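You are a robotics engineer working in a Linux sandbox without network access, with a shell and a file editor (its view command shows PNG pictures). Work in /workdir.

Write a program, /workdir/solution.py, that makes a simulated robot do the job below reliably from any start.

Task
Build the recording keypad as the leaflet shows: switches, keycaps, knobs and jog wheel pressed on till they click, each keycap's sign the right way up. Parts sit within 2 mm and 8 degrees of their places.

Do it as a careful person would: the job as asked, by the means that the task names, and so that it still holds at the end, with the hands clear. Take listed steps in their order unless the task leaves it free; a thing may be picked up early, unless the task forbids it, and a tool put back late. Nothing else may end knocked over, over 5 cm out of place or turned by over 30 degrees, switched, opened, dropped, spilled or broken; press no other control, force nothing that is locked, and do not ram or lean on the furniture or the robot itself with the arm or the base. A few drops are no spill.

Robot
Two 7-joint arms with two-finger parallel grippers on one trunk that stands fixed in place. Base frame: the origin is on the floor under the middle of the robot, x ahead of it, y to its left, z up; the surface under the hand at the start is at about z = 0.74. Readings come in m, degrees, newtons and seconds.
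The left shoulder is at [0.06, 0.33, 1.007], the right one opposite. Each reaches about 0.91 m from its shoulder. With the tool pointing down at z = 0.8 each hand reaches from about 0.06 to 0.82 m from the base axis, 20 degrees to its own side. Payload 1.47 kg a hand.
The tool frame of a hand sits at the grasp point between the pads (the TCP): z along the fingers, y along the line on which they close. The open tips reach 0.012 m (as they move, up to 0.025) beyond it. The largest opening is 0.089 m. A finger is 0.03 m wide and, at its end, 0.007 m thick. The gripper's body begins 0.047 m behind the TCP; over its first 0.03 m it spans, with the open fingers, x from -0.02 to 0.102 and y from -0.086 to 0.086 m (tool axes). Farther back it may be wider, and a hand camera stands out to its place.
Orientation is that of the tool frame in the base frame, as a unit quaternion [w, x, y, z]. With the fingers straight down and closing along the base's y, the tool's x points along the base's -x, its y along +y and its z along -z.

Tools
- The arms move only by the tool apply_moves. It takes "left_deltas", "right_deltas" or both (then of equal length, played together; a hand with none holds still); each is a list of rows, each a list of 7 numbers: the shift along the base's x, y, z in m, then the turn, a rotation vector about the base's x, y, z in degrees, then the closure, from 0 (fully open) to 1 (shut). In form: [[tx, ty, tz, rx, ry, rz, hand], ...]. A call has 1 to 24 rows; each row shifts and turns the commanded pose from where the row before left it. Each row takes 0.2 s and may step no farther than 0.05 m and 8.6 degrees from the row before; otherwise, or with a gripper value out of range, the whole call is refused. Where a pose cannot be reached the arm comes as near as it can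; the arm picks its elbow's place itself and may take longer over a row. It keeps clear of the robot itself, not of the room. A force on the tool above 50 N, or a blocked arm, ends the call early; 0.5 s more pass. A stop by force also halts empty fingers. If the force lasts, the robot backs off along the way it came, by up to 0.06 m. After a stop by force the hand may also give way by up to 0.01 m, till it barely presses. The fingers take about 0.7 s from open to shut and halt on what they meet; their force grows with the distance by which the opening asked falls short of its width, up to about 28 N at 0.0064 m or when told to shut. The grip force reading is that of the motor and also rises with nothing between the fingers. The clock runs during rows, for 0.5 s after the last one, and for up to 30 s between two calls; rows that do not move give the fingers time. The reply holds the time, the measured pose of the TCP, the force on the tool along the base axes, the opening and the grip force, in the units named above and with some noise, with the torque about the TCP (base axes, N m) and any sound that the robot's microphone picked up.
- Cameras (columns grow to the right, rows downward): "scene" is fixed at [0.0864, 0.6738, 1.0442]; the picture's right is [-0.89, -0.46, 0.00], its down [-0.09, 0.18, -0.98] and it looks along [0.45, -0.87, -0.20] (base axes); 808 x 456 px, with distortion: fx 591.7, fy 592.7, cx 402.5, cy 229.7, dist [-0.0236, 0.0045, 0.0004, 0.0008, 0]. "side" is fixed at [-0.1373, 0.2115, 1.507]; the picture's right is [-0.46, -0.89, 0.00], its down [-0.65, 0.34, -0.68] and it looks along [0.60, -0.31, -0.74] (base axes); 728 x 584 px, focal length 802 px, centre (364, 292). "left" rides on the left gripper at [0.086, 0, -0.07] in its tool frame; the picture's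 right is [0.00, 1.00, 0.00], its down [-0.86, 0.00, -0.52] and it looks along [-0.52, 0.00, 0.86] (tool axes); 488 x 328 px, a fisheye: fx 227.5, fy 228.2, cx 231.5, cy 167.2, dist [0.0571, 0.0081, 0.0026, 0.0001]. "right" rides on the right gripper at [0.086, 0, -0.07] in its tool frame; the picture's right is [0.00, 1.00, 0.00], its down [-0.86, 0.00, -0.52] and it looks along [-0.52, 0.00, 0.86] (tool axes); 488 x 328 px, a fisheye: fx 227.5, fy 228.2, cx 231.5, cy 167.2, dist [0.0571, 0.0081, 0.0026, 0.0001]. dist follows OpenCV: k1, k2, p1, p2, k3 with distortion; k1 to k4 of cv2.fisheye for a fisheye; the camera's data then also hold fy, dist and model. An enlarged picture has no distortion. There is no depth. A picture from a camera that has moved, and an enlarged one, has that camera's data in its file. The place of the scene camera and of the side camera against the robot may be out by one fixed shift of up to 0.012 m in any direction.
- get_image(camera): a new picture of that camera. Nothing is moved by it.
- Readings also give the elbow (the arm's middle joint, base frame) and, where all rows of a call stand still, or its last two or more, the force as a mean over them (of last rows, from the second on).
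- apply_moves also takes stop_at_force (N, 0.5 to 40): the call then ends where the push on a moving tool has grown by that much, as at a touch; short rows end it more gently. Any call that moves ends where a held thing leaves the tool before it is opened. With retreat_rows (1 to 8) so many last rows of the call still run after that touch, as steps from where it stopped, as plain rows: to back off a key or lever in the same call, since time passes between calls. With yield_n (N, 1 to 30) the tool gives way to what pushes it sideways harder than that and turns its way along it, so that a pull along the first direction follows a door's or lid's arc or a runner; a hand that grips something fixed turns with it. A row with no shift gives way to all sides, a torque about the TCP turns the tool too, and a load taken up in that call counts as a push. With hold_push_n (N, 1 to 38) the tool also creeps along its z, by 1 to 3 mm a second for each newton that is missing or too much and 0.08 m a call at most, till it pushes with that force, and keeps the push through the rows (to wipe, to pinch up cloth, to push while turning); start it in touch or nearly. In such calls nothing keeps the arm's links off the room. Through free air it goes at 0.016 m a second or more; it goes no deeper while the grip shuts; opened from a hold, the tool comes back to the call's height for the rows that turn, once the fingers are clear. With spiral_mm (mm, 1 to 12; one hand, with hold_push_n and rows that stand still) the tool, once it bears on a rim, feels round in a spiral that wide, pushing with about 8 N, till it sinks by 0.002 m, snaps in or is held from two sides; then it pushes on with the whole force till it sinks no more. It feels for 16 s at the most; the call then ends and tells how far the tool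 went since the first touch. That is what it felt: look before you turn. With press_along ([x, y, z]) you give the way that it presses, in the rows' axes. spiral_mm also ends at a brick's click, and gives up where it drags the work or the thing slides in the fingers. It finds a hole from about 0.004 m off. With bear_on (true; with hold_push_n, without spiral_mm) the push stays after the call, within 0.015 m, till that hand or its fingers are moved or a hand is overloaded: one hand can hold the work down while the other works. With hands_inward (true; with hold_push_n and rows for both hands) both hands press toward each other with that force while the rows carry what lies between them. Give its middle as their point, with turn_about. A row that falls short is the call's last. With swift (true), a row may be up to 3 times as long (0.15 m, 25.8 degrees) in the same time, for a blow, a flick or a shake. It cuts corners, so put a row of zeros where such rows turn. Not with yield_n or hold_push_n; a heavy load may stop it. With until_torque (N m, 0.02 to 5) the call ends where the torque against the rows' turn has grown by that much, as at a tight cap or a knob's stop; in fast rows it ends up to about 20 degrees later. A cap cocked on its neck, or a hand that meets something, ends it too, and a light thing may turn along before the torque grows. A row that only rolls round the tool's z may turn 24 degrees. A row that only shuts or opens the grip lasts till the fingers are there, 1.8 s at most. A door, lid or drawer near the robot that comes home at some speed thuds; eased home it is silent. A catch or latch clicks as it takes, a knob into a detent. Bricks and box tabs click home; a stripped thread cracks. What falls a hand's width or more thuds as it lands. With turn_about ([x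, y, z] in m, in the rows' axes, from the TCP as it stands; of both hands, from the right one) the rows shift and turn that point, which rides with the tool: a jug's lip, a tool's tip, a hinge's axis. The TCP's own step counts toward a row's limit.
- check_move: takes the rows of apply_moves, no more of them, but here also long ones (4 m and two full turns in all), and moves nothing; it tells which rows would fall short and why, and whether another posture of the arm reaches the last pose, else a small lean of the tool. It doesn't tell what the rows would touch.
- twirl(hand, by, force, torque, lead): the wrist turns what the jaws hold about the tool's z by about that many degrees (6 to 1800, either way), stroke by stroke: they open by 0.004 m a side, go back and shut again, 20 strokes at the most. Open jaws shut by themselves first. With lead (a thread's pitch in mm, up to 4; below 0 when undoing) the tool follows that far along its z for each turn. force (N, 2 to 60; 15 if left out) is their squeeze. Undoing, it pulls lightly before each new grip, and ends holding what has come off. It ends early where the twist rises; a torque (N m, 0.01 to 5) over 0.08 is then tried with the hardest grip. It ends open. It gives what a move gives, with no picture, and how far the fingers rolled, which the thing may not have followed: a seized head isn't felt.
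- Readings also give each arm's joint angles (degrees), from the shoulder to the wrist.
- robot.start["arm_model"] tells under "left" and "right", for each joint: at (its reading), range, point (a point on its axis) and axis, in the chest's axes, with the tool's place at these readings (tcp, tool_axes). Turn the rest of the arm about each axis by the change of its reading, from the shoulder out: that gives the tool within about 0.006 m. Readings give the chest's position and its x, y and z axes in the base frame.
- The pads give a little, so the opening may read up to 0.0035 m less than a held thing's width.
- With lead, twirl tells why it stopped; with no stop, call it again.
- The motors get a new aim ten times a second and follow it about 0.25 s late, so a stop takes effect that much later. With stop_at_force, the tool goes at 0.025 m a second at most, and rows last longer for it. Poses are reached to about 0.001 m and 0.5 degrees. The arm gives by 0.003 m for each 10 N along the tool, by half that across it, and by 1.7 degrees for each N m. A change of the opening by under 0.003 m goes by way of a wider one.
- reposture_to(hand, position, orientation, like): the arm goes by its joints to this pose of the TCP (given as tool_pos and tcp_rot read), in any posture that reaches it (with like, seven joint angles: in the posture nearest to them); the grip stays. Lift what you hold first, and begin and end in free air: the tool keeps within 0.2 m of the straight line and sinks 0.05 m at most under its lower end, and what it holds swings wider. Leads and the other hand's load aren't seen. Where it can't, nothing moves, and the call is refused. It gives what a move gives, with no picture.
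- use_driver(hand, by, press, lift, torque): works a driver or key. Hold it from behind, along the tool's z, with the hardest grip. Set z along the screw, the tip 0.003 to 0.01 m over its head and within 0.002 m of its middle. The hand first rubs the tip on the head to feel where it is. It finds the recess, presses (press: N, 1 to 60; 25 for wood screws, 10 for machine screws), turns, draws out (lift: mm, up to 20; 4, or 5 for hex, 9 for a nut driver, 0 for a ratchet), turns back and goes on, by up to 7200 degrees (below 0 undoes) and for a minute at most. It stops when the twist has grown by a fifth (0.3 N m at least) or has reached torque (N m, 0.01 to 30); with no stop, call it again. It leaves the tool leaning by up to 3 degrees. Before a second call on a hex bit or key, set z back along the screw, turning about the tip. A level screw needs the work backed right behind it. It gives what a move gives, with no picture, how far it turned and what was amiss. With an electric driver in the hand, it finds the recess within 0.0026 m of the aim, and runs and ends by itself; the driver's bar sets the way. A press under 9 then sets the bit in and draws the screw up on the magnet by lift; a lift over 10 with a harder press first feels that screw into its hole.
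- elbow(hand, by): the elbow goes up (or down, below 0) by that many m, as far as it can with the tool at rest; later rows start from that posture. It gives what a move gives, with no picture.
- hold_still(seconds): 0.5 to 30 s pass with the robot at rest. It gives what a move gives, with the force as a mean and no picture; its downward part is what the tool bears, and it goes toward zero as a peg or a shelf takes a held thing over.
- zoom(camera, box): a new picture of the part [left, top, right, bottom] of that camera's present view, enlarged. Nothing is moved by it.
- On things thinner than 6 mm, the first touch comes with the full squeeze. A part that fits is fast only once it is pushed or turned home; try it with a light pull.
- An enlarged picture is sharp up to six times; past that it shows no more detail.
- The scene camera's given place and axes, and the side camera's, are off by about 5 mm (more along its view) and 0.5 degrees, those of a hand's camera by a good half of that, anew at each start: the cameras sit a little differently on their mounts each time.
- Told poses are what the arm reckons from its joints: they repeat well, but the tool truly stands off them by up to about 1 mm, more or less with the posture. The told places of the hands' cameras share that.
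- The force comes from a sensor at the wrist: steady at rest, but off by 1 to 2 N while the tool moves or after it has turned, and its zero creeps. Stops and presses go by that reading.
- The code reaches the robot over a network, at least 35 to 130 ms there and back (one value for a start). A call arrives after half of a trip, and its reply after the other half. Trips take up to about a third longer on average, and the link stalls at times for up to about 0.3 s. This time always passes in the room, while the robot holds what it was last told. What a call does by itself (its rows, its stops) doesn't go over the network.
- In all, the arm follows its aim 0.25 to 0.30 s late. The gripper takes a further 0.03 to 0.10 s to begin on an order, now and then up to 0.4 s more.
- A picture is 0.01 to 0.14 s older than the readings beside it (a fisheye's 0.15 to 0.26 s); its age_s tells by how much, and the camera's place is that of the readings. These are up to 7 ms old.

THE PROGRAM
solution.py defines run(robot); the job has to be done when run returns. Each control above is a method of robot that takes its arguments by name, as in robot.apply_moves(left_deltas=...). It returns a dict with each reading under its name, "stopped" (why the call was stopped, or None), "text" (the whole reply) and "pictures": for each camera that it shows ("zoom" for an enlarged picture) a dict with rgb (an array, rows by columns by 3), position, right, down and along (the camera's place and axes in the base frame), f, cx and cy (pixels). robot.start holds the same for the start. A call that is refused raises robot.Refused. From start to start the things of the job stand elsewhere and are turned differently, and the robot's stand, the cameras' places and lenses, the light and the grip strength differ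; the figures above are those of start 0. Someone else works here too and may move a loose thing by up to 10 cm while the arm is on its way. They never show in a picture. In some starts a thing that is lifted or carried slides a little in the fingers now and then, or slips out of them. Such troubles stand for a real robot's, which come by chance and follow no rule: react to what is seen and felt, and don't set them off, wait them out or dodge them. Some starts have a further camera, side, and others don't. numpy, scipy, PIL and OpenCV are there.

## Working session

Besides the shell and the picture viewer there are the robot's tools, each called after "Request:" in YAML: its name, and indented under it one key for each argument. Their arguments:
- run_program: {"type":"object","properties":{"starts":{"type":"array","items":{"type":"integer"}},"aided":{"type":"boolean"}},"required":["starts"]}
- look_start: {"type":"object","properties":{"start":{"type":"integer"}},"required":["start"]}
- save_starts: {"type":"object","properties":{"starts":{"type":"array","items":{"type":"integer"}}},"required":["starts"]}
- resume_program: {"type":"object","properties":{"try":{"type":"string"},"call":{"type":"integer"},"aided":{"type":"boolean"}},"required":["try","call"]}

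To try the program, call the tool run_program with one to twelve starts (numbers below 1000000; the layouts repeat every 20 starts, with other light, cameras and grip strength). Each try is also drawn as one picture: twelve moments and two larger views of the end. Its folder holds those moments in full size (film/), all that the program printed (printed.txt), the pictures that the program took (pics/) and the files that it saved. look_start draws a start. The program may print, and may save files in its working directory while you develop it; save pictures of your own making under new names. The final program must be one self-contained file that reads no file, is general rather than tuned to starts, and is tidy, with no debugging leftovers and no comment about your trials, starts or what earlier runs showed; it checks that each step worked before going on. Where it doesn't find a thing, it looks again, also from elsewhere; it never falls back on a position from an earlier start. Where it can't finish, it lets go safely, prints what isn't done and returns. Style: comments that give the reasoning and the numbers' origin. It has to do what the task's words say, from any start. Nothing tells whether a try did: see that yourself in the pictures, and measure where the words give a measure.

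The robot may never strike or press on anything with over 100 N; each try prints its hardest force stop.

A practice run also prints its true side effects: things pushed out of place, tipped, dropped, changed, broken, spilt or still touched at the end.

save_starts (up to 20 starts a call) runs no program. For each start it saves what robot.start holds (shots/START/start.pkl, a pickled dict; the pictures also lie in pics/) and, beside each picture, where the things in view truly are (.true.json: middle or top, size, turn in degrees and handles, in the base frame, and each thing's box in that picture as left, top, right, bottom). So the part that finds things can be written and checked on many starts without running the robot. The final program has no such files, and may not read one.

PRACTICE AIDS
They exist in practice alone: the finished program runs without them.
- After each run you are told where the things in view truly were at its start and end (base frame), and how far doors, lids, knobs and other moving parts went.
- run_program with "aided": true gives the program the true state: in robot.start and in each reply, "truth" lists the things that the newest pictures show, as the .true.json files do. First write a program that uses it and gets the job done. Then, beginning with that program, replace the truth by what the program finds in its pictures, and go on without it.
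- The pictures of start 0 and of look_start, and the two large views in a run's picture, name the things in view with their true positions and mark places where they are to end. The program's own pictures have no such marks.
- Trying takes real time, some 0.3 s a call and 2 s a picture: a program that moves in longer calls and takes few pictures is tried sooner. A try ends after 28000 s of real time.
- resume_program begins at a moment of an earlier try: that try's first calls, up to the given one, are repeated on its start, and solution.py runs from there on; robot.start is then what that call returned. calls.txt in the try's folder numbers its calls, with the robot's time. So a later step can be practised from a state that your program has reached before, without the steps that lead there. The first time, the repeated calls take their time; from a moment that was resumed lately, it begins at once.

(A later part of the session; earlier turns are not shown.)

```bash
cd /workdir; cat dev/p4_table.py dev/p5_plan.py
```

```text
from p2_parts import *  # DEV

# ---------------------------------------------------------------------------
# What is on the table
# ---------------------------------------------------------------------------

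CASE_SURE = 0.45                                    # the case agrees with a picture by 0.6 to 0.9
CELL = 2.5                                          # maps of the table have cells of this size
MAP_X, MAP_Y = np.arange(150, 950, CELL), np.arange(-700, 700, CELL)
MAP_POINTS = grid(MAP_X, MAP_Y, [0]).reshape(len(MAP_X), len(MAP_Y), 3)


def cells(points):
    """Row and column in a map for each point."""
    index = np.round((np.asarray(points)[..., :2] - [MAP_X[0], MAP_Y[0]]) / CELL).astype(int)
    return index[..., 0].clip(0, len(MAP_X) - 1), index[..., 1].clip(0, len(MAP_Y) - 1)


def footprint(points, margin=0.0):
    """The cells inside the points' outline, or within margin of it."""
    mask = np.zeros(MAP_POINTS.shape[:2], np.uint8)
    hull = cv2.convexHull(np.transpose(cells(points)[::-1]).astype(np.int32))
    cv2.fillConvexPoly(mask, hull, 1)
    return cv2.polylines(mask, [hull], True, 1, 1 + round(2 * margin / CELL)).astype(bool)


def colour_maps(views, colour, z):
    """For each view a map of the colour at height z, masked where the view does not reach."""
    maps = np.ma.masked_all((len(views), *MAP_POINTS.shape[:2]), np.float32)
    for layer, view in zip(maps, views):
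        rows, columns = cells(view.on_level(grid([0, view.size[0]], [0, view.size[1]]), z))
        window = np.s_[rows.min():rows.max() + 1, columns.min():columns.max() + 1]
        pixels = view.project(MAP_POINTS[window] + z * UP)
        layer[window] = np.ma.array(likeness(view, pixels, colour), mask=~view.holds(pixels))
    return maps


def wide_patches(mask):
    """A mask for each connected patch of over 40 square cm, which is half the tray."""
    patches, _ = ndimage.label(mask)
    return [patches == number + 1 for number in np.flatnonzero(np.bincount(patches.ravel())[1:] * CELL ** 2 > 4000)]


def near(point, places, distance):
    return any(np.linalg.norm((point - place)[:2]) < distance for place in places)


def peaks(values, apart, least):
    """The map's local maxima, apart mm from each other, highest first."""
    top = (values == ndimage.maximum_filter(values, 2 * int(apart / CELL) + 1)) & (values > least)
    return MAP_POINTS[top][np.argsort(-values[top])]


def best_views(views, point):
    """For each place of the camera, the nearest first, a view that shows all round the point."""
    chosen = []
    for view in sorted(views, key=lambda view: np.linalg.norm(view.project(point) - view.size / 2)):
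        if (view.holds(view.project(point), 12 * view.pixels_per_mm(point))
                and all(np.linalg.norm(view.eye - other.eye) > 20 for other in chosen)):
            chosen.append(view)
    return sorted(chosen, key=lambda view: np.linalg.norm(view.eye - point))


class Part:
    def __init__(self, kind, frame, score=1.0):
        self.kind, self.frame, self.score = kind, frame, score

    @property
    def middle(self):
        return apply(self.frame, self.kind.middle)

    @property
    def upright(self):
        return tilt_of(self.frame) < UPRIGHT

    @property
    def corners(self):
        return apply(self.frame, self.kind.body.corners)


class Table:
    """What is believed to stand where: the case, the loose parts, and the height of all the rest."""

    def __init__(self):
        self.slots = leaflet_slots()
        self.case, self.parts = None, []
        self.doubted = []                   # (kind, place) where a close look showed no such part
        self.wood = self.tray = self.bare = self.clutter = None         # maps

    def case_shape(self):
        return sum((slot.kind.shape.at(slot.frame) if slot.filled else slot.bare for slot in self.slots), CASE_BODY)

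    def seated(self):
        return [Part(slot.kind, self.case @ slot.frame) for slot in self.slots if slot.filled]

    def has_room(self, part):
        """False where a seated part is, which must never be taken for a loose one."""
        return all(np.linalg.norm(part.middle - other.middle) > 9 for other in self.seated())

    def fit_case(self, view, frame, radius, cover=Shape()):
        """(agreement, frame) of the case in one view, sought within radius mm of frame."""
        shape = self.case_shape()
        if radius > 2:
            for _, frame in slide_into_place(view, shape, [frame], radius, 1.2, cover):
                frame = view.fit(shape, frame, np.array([3, 3, 3, 0, 0, 2]), 3.0, cover)
        frame = view.fit(shape, frame, np.array([2, 2, 2, 0.05, 0.05, 1]), 1.5, cover)
        return view.agreement(shape.at(frame), cover), frame

    def find_case(self, views, cover=Shape()):
        """Look for a grey rectangle with something else round it, and try the case there both ways."""
        grey = colour_maps(views, 'grey', PLATE).mean(0)
        grey = (grey - 0.3).filled(0).astype(np.float32)
        offsets = grid(*[np.arange(-56, 57) * CELL] * 2, [0])
        guesses = []
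        for yaw in range(0, 180, 4):
            outside = (abs(offsets @ turn(0, 0, yaw))[:, :2] - [98, 70]).max(1).reshape(113, 113)
            inner, outer = (-20 < outside) & (outside < 0), (0 < outside) & (outside < 15)
            scores = cv2.filter2D(grey, -1, inner / inner.sum() - outer / outer.sum())
            guesses += [(scores[cells(point)], *point[:2], yaw) for point in peaks(scores, 50, 0.1)[:3]]
        fits, tried = [(0.0, None)], []
        for _, x, y, yaw in sorted(guesses, reverse=True):
            if len(tried) < 4 and all(np.hypot(x - a, y - b) > 30 or abs(wrap(yaw - c, 180)) > 10 for a, b, c in tried):
                tried.append((x, y, yaw))
                for frame in level_pose(x, y, PLATE, yaw), level_pose(x, y, PLATE, yaw + 180):
                    fits += [self.fit_case(view, frame, 12, cover)
                             for view in best_views(views, apply(frame, [-35, -10, 0]))[:2]]
        score, frame = max(fits, key=lambda fit: fit[0])
        if score > CASE_SURE:
            self.case = level_pose(*frame[:2, 3], PLATE, heading(frame[:3, 0]))
        return score > CASE_SURE

    def floors(self, point):
        """The heights that a part near this point may rest on."""
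        off_case = (abs(apply(inverse(self.case), point)[:2]) - [98, 70]).max()
        on_tray = self.tray[cells(circle(12, 0, 8, point))]
        return ([TRAY_POCKET, TRAY_TOP] * bool(on_tray.any()) + [PLATE] * bool(off_case < 5)
                + [TABLE] * bool(off_case > -10 and not on_tray.all()))

    def doubts(self, kind, point):
        return sum(other is kind and near(point, [place], 15) for other, place in self.doubted)

    def map_ground(self, views):
        """Where the bare table is, and where the blue tray."""
        wood = colour_maps(views, 'wood', TABLE).max(0).filled(0) > 0.5
        self.wood = np.any(wide_patches(ndimage.binary_opening(wood, iterations=2)), axis=0)
        self.tray = np.zeros_like(wood)
        for patch in wide_patches(colour_maps(views, 'blue', TRAY_TOP).mean(0).filled(0) > 0.4):
            self.tray |= footprint(MAP_POINTS[patch])

    def likely_places(self, kind, views):
        """The small patches of the kind's colour that lie on the wood, the tray or the case."""
        on_case = footprint(CASE_BODY.at(self.case).corners, 3)
        low, high = (colour_maps(views, kind.colour, z).mean(0).filled(0) for z in (TABLE + 12, PLATE + 8))
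        colour = np.where(on_case, high, low)
        for part in self.seated():
            if part.kind is kind:
                colour[footprint(part.corners, 2.5)] = 0
        colour = ndimage.uniform_filter(colour, int(0.8 * kind.width / CELL) | 1)
        around = np.sort([np.roll(colour, np.round(step[:2] / CELL).astype(int), (0, 1))
                          for step in circle(2.3 * kind.width, 0, 8)], axis=0)
        # Of eight places round it, one may have the same colour; among the keys, five may.
        standing_out = colour - np.where(on_case, around[-6], around[-2])
        ground = self.wood | self.tray | on_case
        return [point + UP * (PLATE + 8 if on_case[cells(point)] else TABLE + 12)
                for point in peaks(standing_out, 12, 0.1)
                if ground[cells(circle(kind.width + 22, 0, 32, point))].mean() > 0.6]

    def find_parts(self, views):
        missing = [slot.kind for slot in self.slots if not slot.filled]
        places = [(kind, point) for kind in dict.fromkeys(missing) for point in self.likely_places(kind, views)]
        # Most parts stand upright; the slower search for fallen ones is for what is missing then.
        found = [part for kind, point in places for part in self.try_kind(kind, point, views, kind.tilts[:1])]
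        sure = self.best_set([part for part in found if part.score > SURE], missing)
        for kind, point in places:
            if (sum(part.kind is kind for part in sure) < missing.count(kind)
                    and not near(point, [part.middle for part in sure], 10)):
                found += self.try_kind(kind, point, views, kind.tilts[1:])
        self.parts = self.best_set([part for part in found if self.has_room(part)], missing)

    @staticmethod
    def best_set(found, missing):
        """The surest finds that do not overlap, and no more of a kind than are missing."""
        parts = []
        for part in sorted(found, key=lambda part: -part.score):
            if (sum(other.kind is part.kind for other in parts) < missing.count(part.kind)
                    and not any(near(part.middle, [other.middle], 0.45 * (part.kind.width + other.kind.width))
                                for other in parts)):
                parts.append(part)
        return parts

    def try_kind(self, kind, point, views, tilts):
        """A list of the one part near point, or of none.

        Tall things and the leaflet's drawings can pass for a part from one
        place, but from a second they show up somewhere else.
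        """
        views = best_views(views, point)[:2]
        best = 0.0, None
        for view in views:
            score, frame = locate(view, kind, point, tilts, self.floors(point), 8)
            for other in views:
                if other is not view and score > FAINT:
                    shifted = other.fit(kind.shape, frame, np.array([1.5, 1.5, 0, 0, 0, 0]), 2.0)
                    score = 0.6 * score + 0.4 * merit(other, kind, shifted, Shape())
            best = max(best, (score, frame), key=lambda result: result[0])
            if score > LIKELY:
                break
        return [Part(kind, best[1], best[0] * 0.6 ** self.doubts(kind, point))] if best[0] > FAINT else []

    def map_clutter(self):
        """Heights of all that is neither part nor case, judged from where no view saw bare wood."""
        wood = self.wood
        self.bare = wood | footprint(CASE_BODY.at(self.case).corners, 5)
        for part in self.parts:
            if part.score > LIKELY:
                self.bare |= footprint(part.corners, 5)
        # The leaflets stand in a line where the wood ends. They lean back at 60 degrees, up to 260 mm.
        columns = np.flatnonzero(wood.any(0))[12:-12]       # the table's sides may be a little askew
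        foot = np.interp(MAP_Y, MAP_Y[columns], (wood * MAP_POINTS[..., 0]).max(0)[columns])
        behind = MAP_POINTS[..., 0] - ndimage.minimum_filter(foot, 5)
        leaflets = (behind > 0) * np.minimum(5 + 1.85 * behind, 260)
        taken = ~self.bare & ~self.tray & footprint(MAP_POINTS[wood]) & (behind < 0)
        # The holes are filled because the microphone's stem has the colour of wood.
        taken = ndimage.binary_fill_holes(ndimage.binary_closing(ndimage.binary_opening(taken), iterations=4))
        things, count = ndimage.label(taken)
        radius = ndimage.maximum(ndimage.distance_transform_edt(taken) * CELL, things, np.arange(count + 1))
        # Any other thing counts as twice as tall as it is wide.
        self.clutter = np.max([leaflets, np.minimum(4 * radius, 200)[things] * taken,
                               (TRAY_TOP - TABLE) * self.tray], axis=0)

    def heights(self, without=None, case=True):
        """A map of how high things reach."""
        heights = TABLE + self.clutter
        things = [part.corners for part in self.parts if part is not without]
        for corners in things + [corners for _, corners, _ in self.case_shape().at(self.case).blocks if case]:
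            covered = footprint(corners)
            heights[covered] = heights[covered].clip(corners[:, 2].max())
        return heights
from p3_arm import *  # DEV
from p4_table import *  # DEV

# ---------------------------------------------------------------------------
# Choosing how to move a part
# ---------------------------------------------------------------------------

SLACK = 7                       # the jaws open this much wider than the part that they go for
LEAN_LOW, LEAN_HIGH = -34, 62   # beyond these the camera or the wrist would touch the table
EASY = 5                        # a plan that costs more is weighed against moving the part first


def spins(step):
    return [level_pose(0, 0, 0, yaw) for yaw in range(0, 360, step)]


def lean_of(tool):
    return np.degrees(np.arctan2(tool[2, 0], -tool[2, 2]))


def lowest(frame, points):
    return apply(frame, points)[:, 2].min()


class Plan:
    """An arm takes the part at the tool pose pick and brings it to the frame goal.

    held is the part's frame in the tool frame; seating tells if goal is its slot.
    """

    def __init__(self, cost, arm=None, pick=None, held=None, goal=None, seating=False):
        self.cost, self.arm, self.pick = cost, arm, pick
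        self.held, self.goal, self.seating = held, goal, seating

    def __lt__(self, other):
        return self.cost < other.cost


class Planner:
    """Weighs the ways to bring one part to its slot, or a move nearer to it."""

    def __init__(self, table, arms, part, slot=None):
        self.table, self.arms, self.kind, self.slot = table, arms, part.kind, slot
        self.hand = hand_points(self.kind.width + SLACK)
        self.around = self.with_margins(table.heights(without=part))
        self.beside_case = self.with_margins(table.heights(without=part, case=False))
        self.spots = self.free_spots(part)
        self.known_strains, self.known_holds = {}, {}

    @staticmethod
    def with_margins(heights):
        """The map as it is, and with everything on it 2.5 and 5 mm wider all round."""
        return np.array([ndimage.maximum_filter(heights, size) for size in (1, 3, 5)])

    def free_spots(self, part):
        """Where the part is, and the middles of the widest bare patches that both arms reach."""
        room = ndimage.distance_transform_edt(self.table.bare & (self.around[0] < TABLE + 1)) * CELL
        x, y = MAP_POINTS[..., 0], MAP_POINTS[..., 1]
        from_far_shoulder = np.hypot(x - SHOULDER[0], abs(y) + SHOULDER[1])
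        spots = [part.middle] * bool(part.corners[:, 2].min() < TABLE + 2)
        for limit in 680, 800:
            handy = (300 < x) & (x < 600) & (from_far_shoulder < limit)
            spots += list(peaks(room * handy, 25, 0.5 * self.kind.width + 22)[:5])
        return spots

    def strain(self, arm, tool, heights):
        """What speaks against a pose: the end of the reach, the wrist's stops, things in the way."""
        key = arm.side, tool.round(1).tobytes(), heights is self.around
        if key not in self.known_strains:
            reach, twist = np.linalg.norm((tool[:3, 3] - arm.shoulder)[:2]), abs(arm.twist(tool))
            # With the tool down the arm works from 235 to 720 mm from its shoulder, and the last
            # joint to 175 degrees. A leaning tool passes a singularity unless it leans sideways.
            excess = [(reach - 680) / 12, (270 - reach) / 12, (twist - 130) / 8]
            if abs(lean_of(tool)) > 15:
                excess += [(reach - 620) / 20, (380 - reach) / 20, (twist - 100) / 5, (55 - twist) / 8]
            points = apply(tool, self.hand)
            rows, columns = cells(points)
            hits = np.sum(heights[:, rows, columns] > np.maximum(points[:, 2], TABLE + 1), axis=1)
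            self.known_strains[key] = (np.sum(np.clip(excess, 0, None) ** 2) + 25 * arm.failures_at(tool)
                                       + ((hits > 0) + 0.1 * hits) @ [25, 5, 1])
        return self.known_strains[key]

    def cheapest(self, frame, holds, goals, seating=False, then=None):
        """The best Plan over the arms, holds and goals; then(goal) is the cost still to come."""
        best = Plan(np.inf)
        to_come = [then(goal) if then else 0 for goal in goals]
        for arm, held in itertools.product(self.arms, holds):
            tool = inverse(held)
            pick = frame @ tool
            aside, _, depth = apply(held, self.kind.middle)
            insecure = abs(aside) / 20 + max(0, depth - finger_length(self.kind.width) + 2) / 5
            start = self.strain(arm, pick, self.around) + arm.effort(pick) + insecure
            for goal, later in zip(goals, to_come):
                put = goal @ tool
                # Keys stand 25 mm apart in their rows, so the fingers only fit between the rows.
                cramped = seating and self.kind.period and abs(put[:3, 1] @ self.table.case[:3, 1]) < 0.9
                if start + later < best.cost and not cramped:
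                    cost = (start + later + self.strain(arm, put, self.beside_case if seating else self.around)
                            + abs(arm.twist(put) - arm.twist(pick)) / 200
                            + np.linalg.norm((put - pick)[:2, 3]) / 1000)
                    best = min(best, Plan(cost, arm, pick, held, goal, seating))
        return best

    def top_holds(self, frame, offsets=(0,), rises=(0,)):
        """The ways to hold the part from straight above: so many mm from the pads' middle, and less deep."""
        kind, middle = self.kind, apply(frame, self.kind.middle)
        floor = lowest(frame, kind.body.corners)
        tips = floor + kind.hold if tilt_of(frame) < UPRIGHT else max(floor + 2, middle[2] - 5)
        tcp = (*middle[:2], tips + finger_length(kind.width))
        # A part on its side is taken by the two faces that stand upright.
        step = 180 if UPRIGHT < tilt_of(frame) < 180 - UPRIGHT else 90 if kind.period else 30
        return [pose((offset, 0, rise)) @ inverse(tool_pose(tcp, heading(frame[:3, 1]) + 90 + yaw)) @ frame
                for yaw, offset, rise in grid(range(0, 360, step), offsets, rises)
                if tips + rise < max(middle[2] + 1.5, tips + 1)]

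    def leaning_hold(self, tilt, swing, yaw, lean):
        """The deepest hold at this lean that keeps the pads' corners off the floor at both ends."""
        kind, key = self.kind, (tilt, yaw)
        if key not in self.known_holds:
            ends = [kind.resting((0, 0), 0, 0, angle) for angle in (tilt, tilt - swing)]
            rotation = tool_pose((0, 0, 0), yaw, lean)[:3, :3].T @ ends[0][:3, :3]
            corners = grid([-15, 15], [0], [finger_length(kind.width)])
            fall = 0 if kind is SWITCH else 2       # only a switch topples if it is let fall a little
            for depth, aside in grid(np.arange(-4, 12, 0.5), sorted(np.arange(-10, 10.1, 0.5), key=abs)):
                held = pose((aside, 0, corners[0, 2] + depth), rotation) @ pose(-kind.middle)
                before, after = (lowest(end @ inverse(held), corners) for end in ends)
                if min(before, after + fall) > 0.7:
                    break
            self.known_holds[key] = held
        return self.known_holds[key]

    def righting(self, frame, spots):
        """Turn a fallen part toward upright: take it leaning one way, put it down leaning the other."""
        tilt = round(tilt_of(frame))
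        next_rest = min(rest for rest in self.kind.tilts if rest > tilt - 102 and rest != 41)
        swing = min(tilt - next_rest, LEAN_HIGH - LEAN_LOW)
        low = max(LEAN_LOW, -swing / 2)
        holds = [self.leaning_hold(tilt, swing, 0, low), self.leaning_hold(tilt, swing, 180, low + swing)]
        goals = [self.kind.resting(spot, TABLE, yaw, tilt - swing)
                 for spot in spots for yaw in range(0, 360, 20)]
        # Upside down, it can be turned over toward any side.
        return min(self.cheapest(frame @ spin, holds, goals) for spin in spins(90 if tilt > 180 - UPRIGHT else 360))

    def direct(self, frame, spots):
        if tilt_of(frame) > UPRIGHT:
            return self.righting(frame, spots)
        # The pads are 30 mm wide, so they keep 3 mm farther from a keycap that is already on.
        x, y = self.slot.frame[:2, 3]
        aside = sum(3 * np.sign(other.frame[0, 3] - x) for other in self.table.slots
                    if other.filled and other.kind.sign and near(other.frame[:3, 3], [(x, y, 0)], 30))
        holds = [held @ pose((aside, 0, 0)) for held in self.top_holds(frame)]
        goals = [self.table.case @ self.slot.frame @ spin for spin in spins(self.kind.period or 30)]
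        return self.cheapest(frame, holds, goals, seating=True)

    def best(self, frame):
        """Straight on if that is easy; else it may be better to put the part elsewhere first."""
        plan = self.direct(frame, self.spots)
        if plan.cost < EASY:
            return plan
        round_part = not self.kind.period and tilt_of(frame) < UPRIGHT
        x, y, _ = apply(frame, self.kind.middle)
        centred = pose((-x, -y, TABLE - lowest(frame, self.kind.body.corners))) @ frame
        goals = [level_pose(*spot[:2], 0, yaw) @ centred for spot in self.spots
                 for yaw in range(0, 360, 90 if round_part else 45)]
        # Held off the pads' middle or by its top, a part can be taken from beside a wall or a key.
        holds = self.top_holds(frame, offsets=(0, -6, 6, -11, 11), rises=(0, 3, 6))
        return min(plan, self.cheapest(frame, holds, goals, then=lambda goal: (
            3 + self.direct(goal, [apply(goal, self.kind.middle)]).cost)))
```

```bash
cd /workdir; cat dev/p6_job.py
```

```text
from p5_plan import *  # DEV
def note(*a): pass  # DEV

# ---------------------------------------------------------------------------
# The job
# ---------------------------------------------------------------------------

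TRAVEL = TABLE + 57     # hand and load go this high, which clears the finished keypad's 41 mm


class Job:
    def __init__(self, robot):
        self.table = Table()
        self.arms = [Arm(robot, 'right'), Arm(robot, 'left')]
        self.surveys = 0
        self.in_doubt = True            # whether the table has to be looked over before the next move

    # -- Getting about ------------------------------------------------------

    def travel(self, arm, target):
        """Bring hand and load over target, by the lowest, straightest way that clears the clutter."""
        for other in self.arms:
            if other is not arm:
                self.park(other)
        arm.parked = False
        points = arm.outside()
        heights = TABLE + ndimage.maximum_filter(self.table.clutter, 5)

        def hits(poses):
            swept = np.einsum('nij,kj->nki', poses[:, :3, :3], points) + poses[:, None, :3, 3]
            return np.sum(heights[cells(swept)] > np.maximum(swept[..., 2], TABLE + 45))

        def lifted(tool, extra):
            return raised(tool, max(0, TRAVEL + extra - lowest(tool, points)))

        # Beside something tall it stops higher; only a guarded move goes on down from there.
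        stay = next((extra for extra in (0, 20, 40, 100) if not hits(lifted(target, extra)[None])), 200)
        ways = []
        for extra, via_x in itertools.product({max(stay, extra) for extra in (0, 40, 100, 200)}, (None, 420, 330)):
            start, end = lifted(arm.tool, extra), lifted(target, extra)
            via = [pose((via_x, *(start + end)[1:3, 3] / 2), start[:3, :3])] if via_x else []
            way = [start] * bool(start[2, 3] > arm.position[2] + 2) + via + [end] * (extra > stay)
            way.append(lifted(target, stay))
            poses = np.array(arm.route(way, 12))
            cramped = np.sum(np.linalg.norm(poses[:, :2, 3] - arm.shoulder[:2], axis=1) < 240)
            ways.append((2 * hits(poses) + 10 * cramped + len(poses) + extra / 10, way))
        if stay: note('note stay', stay)  # DEV
        way = min(ways, key=lambda way: way[0])[1]
        # Pictures are up to 0.26 s old, so two rows at rest come before any is taken.
        arm.go(*way, way[-1], way[-1], step=30 if arm.load else 45)

    def park(self, arm):
        """High beside the table, out of the other arm's way, with the elbow up again."""
        if not arm.parked:
            arm.move(raised(arm.tool, max(0, 1050 - arm.position[2])))
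            arm.reposture(tool_pose((300, arm.sign * 520, 1070), -arm.sign * 70))
            arm.parked = True

    # -- Looking ------------------------------------------------------------

    def survey_views(self):
        """Pictures of the whole table. Each survey stands a little elsewhere, to see past things."""
        x, aside = ((500, 0), (440, 60), (560, -50))[self.surveys % 3]
        self.surveys += 1
        views = []
        for arm in self.arms:
            for other in self.arms:
                self.park(other)
            arm.parked = False
            own = []
            for y in 466, 276, 86:
                # The camera looks outward; the two boxes cover all that the fingers leave free.
                arm.move(*[tool_pose((x, arm.sign * (y + aside), 1050), -arm.sign * 90)] * 3)
                own += [arm.zoom(box) for box in ((85, 10, 240, 175), (223, 10, 378, 175))]
            arm.wood = wood_colour(own)
            views += own
        return views

    def survey(self):
        views = self.survey_views()
        if not self.table.find_case(views):
            raise Trouble('the case was not found')
        self.table.map_ground(views)
        for arm in self.arms[::-1]:
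            if not arm.calibrated:
                self.table.map_clutter()
                self.calibrate(arm)
                self.table.find_case(views)
                self.table.map_ground(views)
        self.table.find_parts(views)
        self.table.map_clutter()
        self.in_doubt = False
        note('survey', self.table.case[:3, 3], round(heading(self.table.case[:3, 0]), 1), ' '.join(f"{p.kind.name[:6]}:{p.score:.2f}@{p.middle[0]:.0f},{p.middle[1]:.0f}" + ('' if p.upright else f'/T{tilt_of(p.frame):.0f}') for p in self.table.parts))  # DEV

    def calibrate(self, arm):
        """Find how the camera really sits on the hand, from the case seen at four turns of the wrist."""
        centre = apply(self.table.case, [-35, -10, 0])
        outward = (centre - arm.shoulder) * [1, 1, 0]
        over = centre - outward + unit(outward) * np.clip(np.linalg.norm(outward), 300, 660)
        shape, sights = self.table.case_shape(), []
        for twist, height in (-135, 100), (-45, 150), (45, 100), (135, 130):
            self.travel(arm, tool_pose(over + height * UP, heading(outward) + arm.sign * twist))
            view = arm.look(centre, 70)
            score, frame = self.table.fit_case(view, self.table.case, 20)
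            if score > CASE_SURE:
                points, *edges = view.match(shape.at(frame), 2)
                sights.append((view, apply(inverse(frame), points), *edges))

        def misses(guess):
            mount = arm.told_mount @ pose(guess[:3], turn(guess[3:6]))
            case = level_pose(guess[6], guess[7], 0) @ self.table.case @ level_pose(0, 0, 0, guess[8])
            # Priors: the mount is good to 5 mm and 0.4 degrees, each told pose to 0.25 mm and 0.05.
            slips = guess[9:].reshape(-1, 6)
            result = [guess[:3] / 5, guess[3:6] / 0.4, (slips / np.repeat([0.25, 0.05], 3)).ravel()]
            for (view, points, found, across, weight), slip in zip(sights, slips):
                camera = view.tool @ pose(slip[:3], turn(slip[3:])) @ mount
                result.append(((view.project(apply(case, points), camera) - found) * across).sum(1) * weight)
            return np.concatenate(result)

        if len(sights) < 3:
            raise Trouble('the case was not found from close by')
        best = least_squares(misses, np.zeros(9 + 6 * len(sights)), loss='soft_l1').x
        note('mount', arm.side, len(sights), best[:9], abs(best[9:]).max().round(2))  # DEV
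        if abs(best[9:]).max() > 1.5:
            raise Trouble('the views of the case do not agree')
        arm.mount, arm.calibrated = arm.told_mount @ pose(best[:3], turn(best[3:6])), True

    def inspect(self, arm, part, yaw):
        """Look at a loose part from close above, if need be from two sides, and put its frame right."""
        kind, tool = part.kind, tool_pose((*part.middle[:2], TRAVEL + 33), yaw)
        arm.set_gap(kind.width + SLACK)
        for swivel in 0, -90 * np.sign(arm.twist(tool)):
            self.travel(arm, tool_pose(tool[:3, 3], yaw + swivel))
            view = arm.look(part.middle, 0.6 * kind.width + 20)
            cover, floors = fingers(arm.gap).at(view.tool), self.table.floors(part.middle)
            score, frame = locate(view, kind, part.middle, kind.tilts, floors, 14, cover)
            if score < CERTAIN:
                floors = np.arange(min(floors) - 2, max(floors) + 15, 8)
                other_score, other = locate(view, kind, part.middle, LEANING, floors, 14, cover)
                note('examine', round(float(score), 2), round(float(other_score), 2), None if frame is None else round(tilt_of(frame)), None if other is None else round(tilt_of(other)))  # DEV
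                if other_score > score + 0.06:      # with so many freedoms, it has to fit clearly better
                    score, frame = other_score, other
            note('inspect', kind.name, round(float(score), 2), None if frame is None else (apply(frame, kind.middle).round(1), round(heading(frame[:3, 0])), round(tilt_of(frame))))  # DEV
            # What the surveys keep coming back to, for want of anything better, is taken on less.
            if (score > (SURE if self.table.doubts(kind, part.middle) < 2 else LIKELY)
                    and self.table.has_room(Part(kind, frame))):
                part.frame, part.score = kind.squared(frame), score
                return
        self.table.parts.remove(part)
        self.table.doubted.append((kind, part.middle))
        raise Trouble(f'the {kind.name} is not where it was seen')

    def check_hold(self, arm):
        """See how the load sits in the hand, and tell if it was made out.

        The pads fix all but a slide and a turn in their own plane.
        """
        kind, held = arm.load.kind, arm.load.frame
        view = arm.look(apply(arm.tool @ held, kind.middle), 0.6 * kind.width + 9)
        cover = fingers(arm.gap).at(view.tool)
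        shape = (kind.shape if tilt_of(view.tool @ held) < UPRIGHT else kind.body).at(pose(-kind.middle))
        middle = held @ pose(kind.middle)
        # From the camera, a slide along the fingers looks like one across them, but for 1 % in size
        # for each mm. So it has to fit clearly better, as has a turn: each try bears a handicap.
        tries = [((x, 0, 0), 0, (2, 0.2, 0.3, 0.3, 1, 0.4), 0.01 * abs(x)) for x in (0, -1.5, 1.5)]
        tries += [((0, 0, z), pitch, (4, 0.2, 4, 1, 6 if pitch else 1.5, 0.4), 0.08 + 0.002 * abs(pitch))
                  for z in (0, -1.5, 1.5, -3, 3, 6) for pitch in (0, -12, 12, -25, 25)]
        fits = []
        for slide, pitch, spread, handicap in tries:
            frame = view.tool @ pose(middle[:3, 3] + slide, turn(0, pitch, 0) @ middle[:3, :3])
            frame = view.fit(shape, frame, np.array(spread), 2.0, cover, view.tool[:3, :3])
            # Only edges count, as colours fade between the fingers.
            fits.append((view.agreement(shape.at(frame), cover) - handicap, frame))
        score, frame = max(fits, key=lambda fit: fit[0])
        change = inverse(view.tool) @ frame  # DEV
        note('hold', round(float(score), 2), (change[:3, 3] - middle[:3, 3]).round(1), rotation_vector(change[:3, :3] @ middle[:3, :3].T).round(1), 'gap', round(arm.gap, 1))  # DEV
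        if score > LIKELY:
            arm.load.frame = inverse(view.tool) @ frame @ pose(-kind.middle)
        return score > LIKELY

    def sight_case(self, arm, slot):
        """The case's frame as this arm sees it from where it is, the view, and what blocks it."""
        view = arm.look(apply(self.table.case, slot.frame[:3, 3]), 65)
        load = arm.load.kind.body.at(arm.load.frame) if arm.load else Shape()
        cover = (fingers(arm.gap) + load).at(view.tool)
        for radius in 0, 10:
            score, frame = self.table.fit_case(view, self.table.case, radius, cover)
            note('case', round(score, 2), frame[:3, 3].round(1), round(heading(frame[:3, 0]), 1))  # DEV
            if score > CASE_SURE:
                self.table.case = level_pose(*frame[:2, 3], PLATE, heading(frame[:3, 0]))
                return raised(self.table.case, frame[2, 3] - PLATE), view, cover
        raise Trouble('the case is not where it was')

    def confirm(self, arm, slot):
        """See the slot's part within 1 mm and 4 degrees of its seat, from this side or another."""
        for swivel in 0, -90 * np.sign(arm.twist(arm.tool)):
            if swivel:
                self.travel(arm, tool_pose(arm.position, tool_yaw(arm.tool) + swivel))
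            case, view, cover = self.sight_case(arm, slot)
            for other in self.table.slots:
                if other.filled and other is not slot:
                    cover += other.kind.body.at(case @ other.frame)
            cover += CASE_BODY.at(case)
            seat, spread = case @ slot.frame, np.array([1, 1, 0.3, 0, 0, 3 * bool(slot.kind.period)])
            frame = view.fit(slot.kind.shape, seat, spread, 1.0, cover)
            score, off = merit(view, slot.kind, frame, cover), inverse(seat) @ frame
            note('home', slot.kind.name, round(float(score), 2), off[:3, 3].round(1), round(heading(off[:3, 0]), 1))  # DEV
            if score > LIKELY and np.linalg.norm(off[:3, 3]) < 1 and abs(heading(off[:3, 0])) < 4:
                return True
        return False

    # -- Handling -----------------------------------------------------------

    def pick_up(self, plan, part):
        arm, kind = plan.arm, part.kind
        self.travel(arm, plan.pick)
        arm.descend(plan.pick)
        arm.grip(0)
        note('grip', round(arm.gap, 1), (arm.position - plan.pick[:3, 3]).round(1), arm.joints.round().astype(int))  # DEV
        self.table.parts.remove(part)
        # A switch reads 15.6 mm where the pads have its flange.
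        if not kind.width - 1 < arm.gap < kind.width + 2:
            raise Trouble(f'the fingers did not close on the {kind.name}')
        # The pads centre the part between them; along them it stays where it stood.
        held = plan.held.copy()
        held[[0, 2], 3] = (inverse(arm.tool) @ plan.pick @ plan.held)[[0, 2], 3]
        arm.load = Part(kind, held)

    def let_go(self, arm):
        """Take the push off, open a little, and rise clear."""
        if arm.force[2] > 2:
            arm.move(raised(arm.tool, arm.force[2] / 2.5))      # the arm gives by 1 mm for 2.5 N
        if arm.closure == 1:
            arm.grip(min(arm.gap + SLACK, FULL_GAP))
        arm.load = None
        arm.move(*[raised(arm.tool, max(0, TRAVEL - lowest(arm.tool, arm.outside())))] * 3)

    def set_down(self, arm, goal):
        """Put the load on the table at goal."""
        kind = arm.load.kind
        self.travel(arm, goal @ inverse(arm.load.frame))
        self.check_hold(arm)
        put, middle = goal @ inverse(arm.load.frame), arm.load.middle
        lean = np.clip(lean_of(put), LEAN_LOW - 2, LEAN_HIGH + 2)
        put = tool_pose(apply(put, middle), tool_yaw(put), lean) @ pose(-middle)
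        put = raised(put, TABLE - lowest(put, arm.outside()))
        arm.descend(raised(put, 4))
        arm.move(raised(put, -2), step=1, stop_at_force=1.5)
        note('down', (arm.position - put[:3, 3]).round(1), round(lean), arm.force, bool(arm.stopped))  # DEV
        self.table.parts.append(Part(kind, put @ arm.load.frame))
        self.let_go(arm)

    def seat(self, arm, slot, goal):
        """Press the load into its slot till it clicks."""
        kind = slot.kind
        on_case = inverse(self.table.case) @ goal
        for _ in range(3):
            self.travel(arm, self.table.case @ on_case @ inverse(arm.load.frame))
            if not self.check_hold(arm):
                raise Trouble(f'the {kind.name} is not in the fingers as expected')
            case, _, _ = self.sight_case(arm, slot)
            put = case @ on_case @ inverse(arm.load.frame)
            if (lowest(put, hand_points(arm.gap)) < case[2, 3] + 0.5 or abs(arm.load.middle[0]) > 5.5
                    or tilt_of(put) < 172):
                raise Trouble(f'the {kind.name} has slid too far in the fingers')
            foot, place = arm.load.frame[:3, 3], (case @ on_case)[:3, 3]
            arm.descend(raised(put, kind.stroke + 10))
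            arm.aim(foot, place, kind.stroke + np.array([6, 4, 2.5, 1.5]))
            off = apply(arm.tool, foot) - place  # DEV
            put = raised(arm.tool, place[2] - apply(arm.tool, foot)[2])
            clicks = arm.clicks
            # It clicks at about 3 N, and from 17 N on it slides in the fingers.
            arm.move(raised(put, -2.5), step=2.5, stop_at_force=9)
            note('press', arm.clicks > clicks, off[:2].round(1), (apply(arm.tool, foot) - place).round(1), arm.force, bool(arm.stopped))  # DEV
            if arm.clicks == clicks and 2 < arm.position[2] - put[2, 3] < kind.stroke + 2:
                arm.play([np.zeros(6)], hold_push_n=12, spiral_mm=2.5)      # it has caught on a rim
                note('press more spiral', arm.clicks > clicks, (apply(arm.tool, foot) - place).round(1), arm.force, arm.stopped[28:70] if arm.stopped else '')  # DEV
            if arm.clicks == clicks and arm.position[2] - put[2, 3] < 2:
                arm.move(raised(arm.tool, -5), step=1, stop_at_force=12)
                note('press more', arm.clicks > clicks, (arm.position - put[:3, 3]).round(1), arm.force, bool(arm.stopped))  # DEV
            if arm.clicks > clicks:
                slot.filled = True
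                self.let_go(arm)
                return
            arm.go(raised(arm.tool, kind.stroke + 6), step=5)
        raise Trouble(f'the {kind.name} does not go in')

    def advance(self, slot, parts):
        """Bring the handiest of the parts into the slot, or one move nearer to it."""
        def plan_for(part):
            plan = Planner(self.table, self.arms, part, slot).best(part.frame)
            if plan.arm is None:
                raise Trouble(f'there is no room to handle the {part.kind.name}')
            return plan

        def awkwardness(part):
            return Planner(self.table, self.arms, part, slot).direct(part.frame, [part.middle]).cost

        part = min([part for part in parts if part.upright and part.score > LIKELY] or parts, key=awkwardness)
        plan = plan_for(part)
        for _ in range(2):      # the arm that takes the part has to have seen it itself
            arm = plan.arm
            self.inspect(arm, part, tool_yaw(plan.pick))
            plan = plan_for(part)
            if plan.arm is arm:
                break
        note('plan', plan.arm.side, round(plan.cost, 1), 'seat' if plan.seating else 'move', plan.pick[:3, 3].round(), 'tw', round(plan.arm.twist(plan.pick)), 'lean', round(lean_of(plan.pick)), plan.goal[:3, 3].round(), round(plan.arm.twist(plan.goal @ inverse(plan.held))), apply(plan.held, part.kind.middle).round(1))  # DEV
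        self.pick_up(plan, part)
        if plan.seating:
            self.seat(plan.arm, slot, plan.goal)
            slot.confirmed = self.confirm(plan.arm, slot)
        else:
            self.set_down(plan.arm, plan.goal)

    def put_aside(self, arm):
        """Set the load down on a free spot, upright if the hand can lean that far."""
        kind, frame = arm.load.kind, arm.tool @ arm.load.frame
        tilt = 0 if tilt_of(frame) < -LEAN_LOW else min(kind.tilts, key=lambda t: abs(t - tilt_of(frame)))
        planner = Planner(self.table, [arm], Part(kind, frame))
        goals = [kind.resting(spot, TABLE, yaw, tilt) for spot in planner.spots for yaw in range(0, 360, 30)]
        if goals:
            self.set_down(arm, planner.cheapest(frame, [arm.load.frame], goals).goal)

    def recover(self):
        """Leave the hands empty and clear. What went wrong may have moved things, so all is in doubt."""
        self.in_doubt = True
        for arm in self.arms:
            for _ in range(3):
                with contextlib.suppress(Trouble):
                    if arm.load:
                        self.put_aside(arm)
            if not arm.parked:
                self.let_go(arm)

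    def look_over(self):
        """Survey the table, from all three standpoints if need be."""
        for _ in range(3):
            try:
                return self.survey()
            except Trouble as trouble:
                note('TROUBLE', trouble)  # DEV
                self.recover()
                last_trouble = trouble
        raise last_trouble

    def fill(self, slot):
        """Work on one slot till it is filled, or till three surveys in a row show nothing for it."""
        vain_surveys = 0
        for _ in range(12):
            if self.in_doubt:
                self.look_over()
            parts = [part for part in self.table.parts if part.kind is slot.kind]
            vain_surveys = 0 if parts else vain_surveys + 1
            self.in_doubt = not parts
            try:
                if parts:
                    self.advance(slot, parts)
            except Trouble as trouble:
                print(f'{slot.kind.name}: {trouble}')
                note('TROUBLE', trouble)  # DEV
                self.recover()
            if slot.filled or vain_surveys > 3:
                return

    def build(self):
        """Fill the slots in the leaflet's order. What was not managed gets a second turn at the end."""
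        for slot in 2 * self.table.slots:
            if not slot.filled and (slot.under is None or slot.under.filled):
                self.fill(slot)


def run(robot):
    job = Job(robot)
    try:
        job.build()
    except Trouble as trouble:
        print('Stopped early:', trouble)
    job.recover()
    for arm in job.arms:
        job.park(arm)
    for slot in job.table.slots:
        if not slot.confirmed:
            print(f'Not done: the {slot.kind.name} at {slot.frame[:2, 3]} mm on the case',
                  'clicked, but was not seen home.' if slot.filled else 'is not on.')
    if all(slot.confirmed for slot in job.table.slots):
        print('All parts clicked and were seen home.')
```

```bash
cd /workdir; cat dev/summ.py dev/runner.py dev/replay.py; cat /tmp/v.py /tmp/l.py /tmp/ed.py; ls runs/013_start14 | head -30
```

```text
"""short digest of runs' notes"""
import sys,re,glob,numpy as np
for run in sys.argv[1:]:
  for d in sorted(glob.glob(f'/workdir/runs/{run}*')):
    L=open(d+'/notes.txt').read().splitlines(); print('==',d.split('/')[-1],L[-1].split()[1])
    def vals(key,i): return [float(re.findall(r'-?\d+\.\d+',l.split(key)[1])[i]) for l in L if key in l]
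    print('  min inspect %.2f hold %.2f case %.2f home %.2f'%tuple(min(vals(k,0) or [9]) for k in (' inspect ',' hold ',' case ',' home ')) if not any('TROUBLE the case' in l for l in L) else '')
    first=True
    for l in L:
        w=l.split(); k=w[2]; f=[float(x) for x in re.findall(r'-?\d+\.\d*',l)]
        if k=='survey':
            P=re.findall(r'([a-z ]+):(\d\.\d+)@(\S+)',l); print('  ',w[0],'survey',len(P),[f'{a.strip()}:{b}@{c}' for a,b,c in P if float(b)<.42 or '/T' in c]); continue
        if (k in('TROUBLE','examine','rescue','note') or ' move ' in l or 'press False' in l or 'more' in l or (k=='plan' and f[0]>5) or (k=='inspect' and f[0]<.5) or (k=='case' and f[0]<.5) or (k=='home' and f[0]<.45)
            or (k=='hold' and (f[0]<.42 or max(map(abs,f[1:4]))>2.5 or max(map(abs,f[4:7]))>3)) or (k=='mount' and (f[-1]>.8 or w[4]!='4'))): print('  ',re.sub(r'\s+',' ',l)[:150])
import sys,time,traceback,shutil,os
sys.path.insert(0,'/workdir/dev')
import numpy as np
import p6_job as J
from rec import *
np.set_printoptions(suppress=True,precision=2,linewidth=300)
def run(robot,body=None):
    robot=Rec(robot); f=open('notes.txt','w')
    def note(*a):
        t=[c['reply']['time_s'] for c in robot.log[-6:] if 'time_s' in c['reply']]
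        f.write(f"{len(robot.log)} t{t[-1] if t else 0:.0f} "+' '.join(str(x) for x in a).replace('np.float64','').replace('array','')[:1500]+'\n'); f.flush()
    J.note=note
    try: (body or J.run)(robot)
    except Exception: traceback.print_exc()
    finally: robot.save(); print('real',round(time.time()-robot.t0))
"""replays a recorded run through the present code as far as the calls agree; hooks see each fit"""
import sys,re; sys.path.insert(0,'/workdir/dev')
from dbg import *
from p6_job import *
def prep(run):
    d,arms,V=load(run)
    for l in open(f'/workdir/runs/{run}/notes.txt'):
        if ' mount ' in l:
            f=[float(x) for x in l.split('[')[1].split(']')[0].split()]; a=arms[l.split()[3]]; a.mount=a.told_mount@pose(f[:3],turn(f[3:6]))
    for s,a in arms.items(): a.wood=wood_colour([v for v in V[:12] if v.arm is a])
    return d,arms,{v.k+1:v for v in V}
KINDS={s.kind.name:s.kind for s in leaflet_slots()}
import sys; sys.path.insert(0,'/workdir/dev')
from dbg import *
ims=[];lab=[]
for a in sys.argv[1:]:
    if '_' in a: d=pickle.load(open(f'/workdir/runs/{a}/log.pkl','rb')); run=a; continue
    ims.append(cv2.resize(np.ascontiguousarray(d['log'][int(a)-1]['reply']['pictures']['zoom']['rgb'][...,::-1]),(360,360),interpolation=cv2.INTER_AREA)); lab.append(run+' '+a)
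mont(ims,'/workdir/view/v.png',min(4,len(ims)),1,lab)
import pickle,sys,numpy as np
sys.path.insert(0,'/workdir/dev')
from rec import extra
np.set_printoptions(suppress=True,precision=2,linewidth=250)
d=pickle.load(open(f'/workdir/runs/{sys.argv[1]}/log.pkl','rb'))
for rng in sys.argv[2:]:
    a,b=(map(int,rng.split('-')) if '-' in rng else (int(rng),)*2)
    for k in range(a,min(b,len(d['log']))+1):
        c=d['log'][k-1]; r=c['reply']; A=c['args']
        if c['name']=='zoom': print(k,'zoom',A['camera'],A['box']); continue
        s=A.get('hand') or ('left' if 'left_deltas' in A else 'right')
        rows=np.array(A.get(s+'_deltas',[[0]*7]))
        print(k,c['name'][:5],s,len(rows),(rows[:,:3].sum(0)*1e3).round(1),rows[:,3:6].sum(0).round(1),round(rows[-1,6],2),{x:A[x] for x in A if 'deltas' not in x and x not in('hand','like','orientation')},'t',r['time_s'],'pos',np.array(r[s+'_tool_pos'])*1e3,'F',r[s+'_ft_force'],'gap',round(r[s+'_finger_gap']*1e3,1),'J',np.round(r[s+'_joint angles']).astype(int),[x[:110] for x in extra(r['text'])])
def edit(name, *pairs):
    p='/workdir/dev/'+name; s=open(p).read()
    for a,b in pairs:
        if isinstance(a,tuple):
            i=s.index(a[0]); j=s.index(a[1],i) if a[1] else len(s); s=s[:i]+b+s[j:]
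        else:
            assert s.count(a)==1,(name,a,s.count(a)); s=s.replace(a,b)
    open(p,'w').write(s)
calls.txt
film
film.png
log.pkl
notes.txt
pics
printed.txt
solution.py
```

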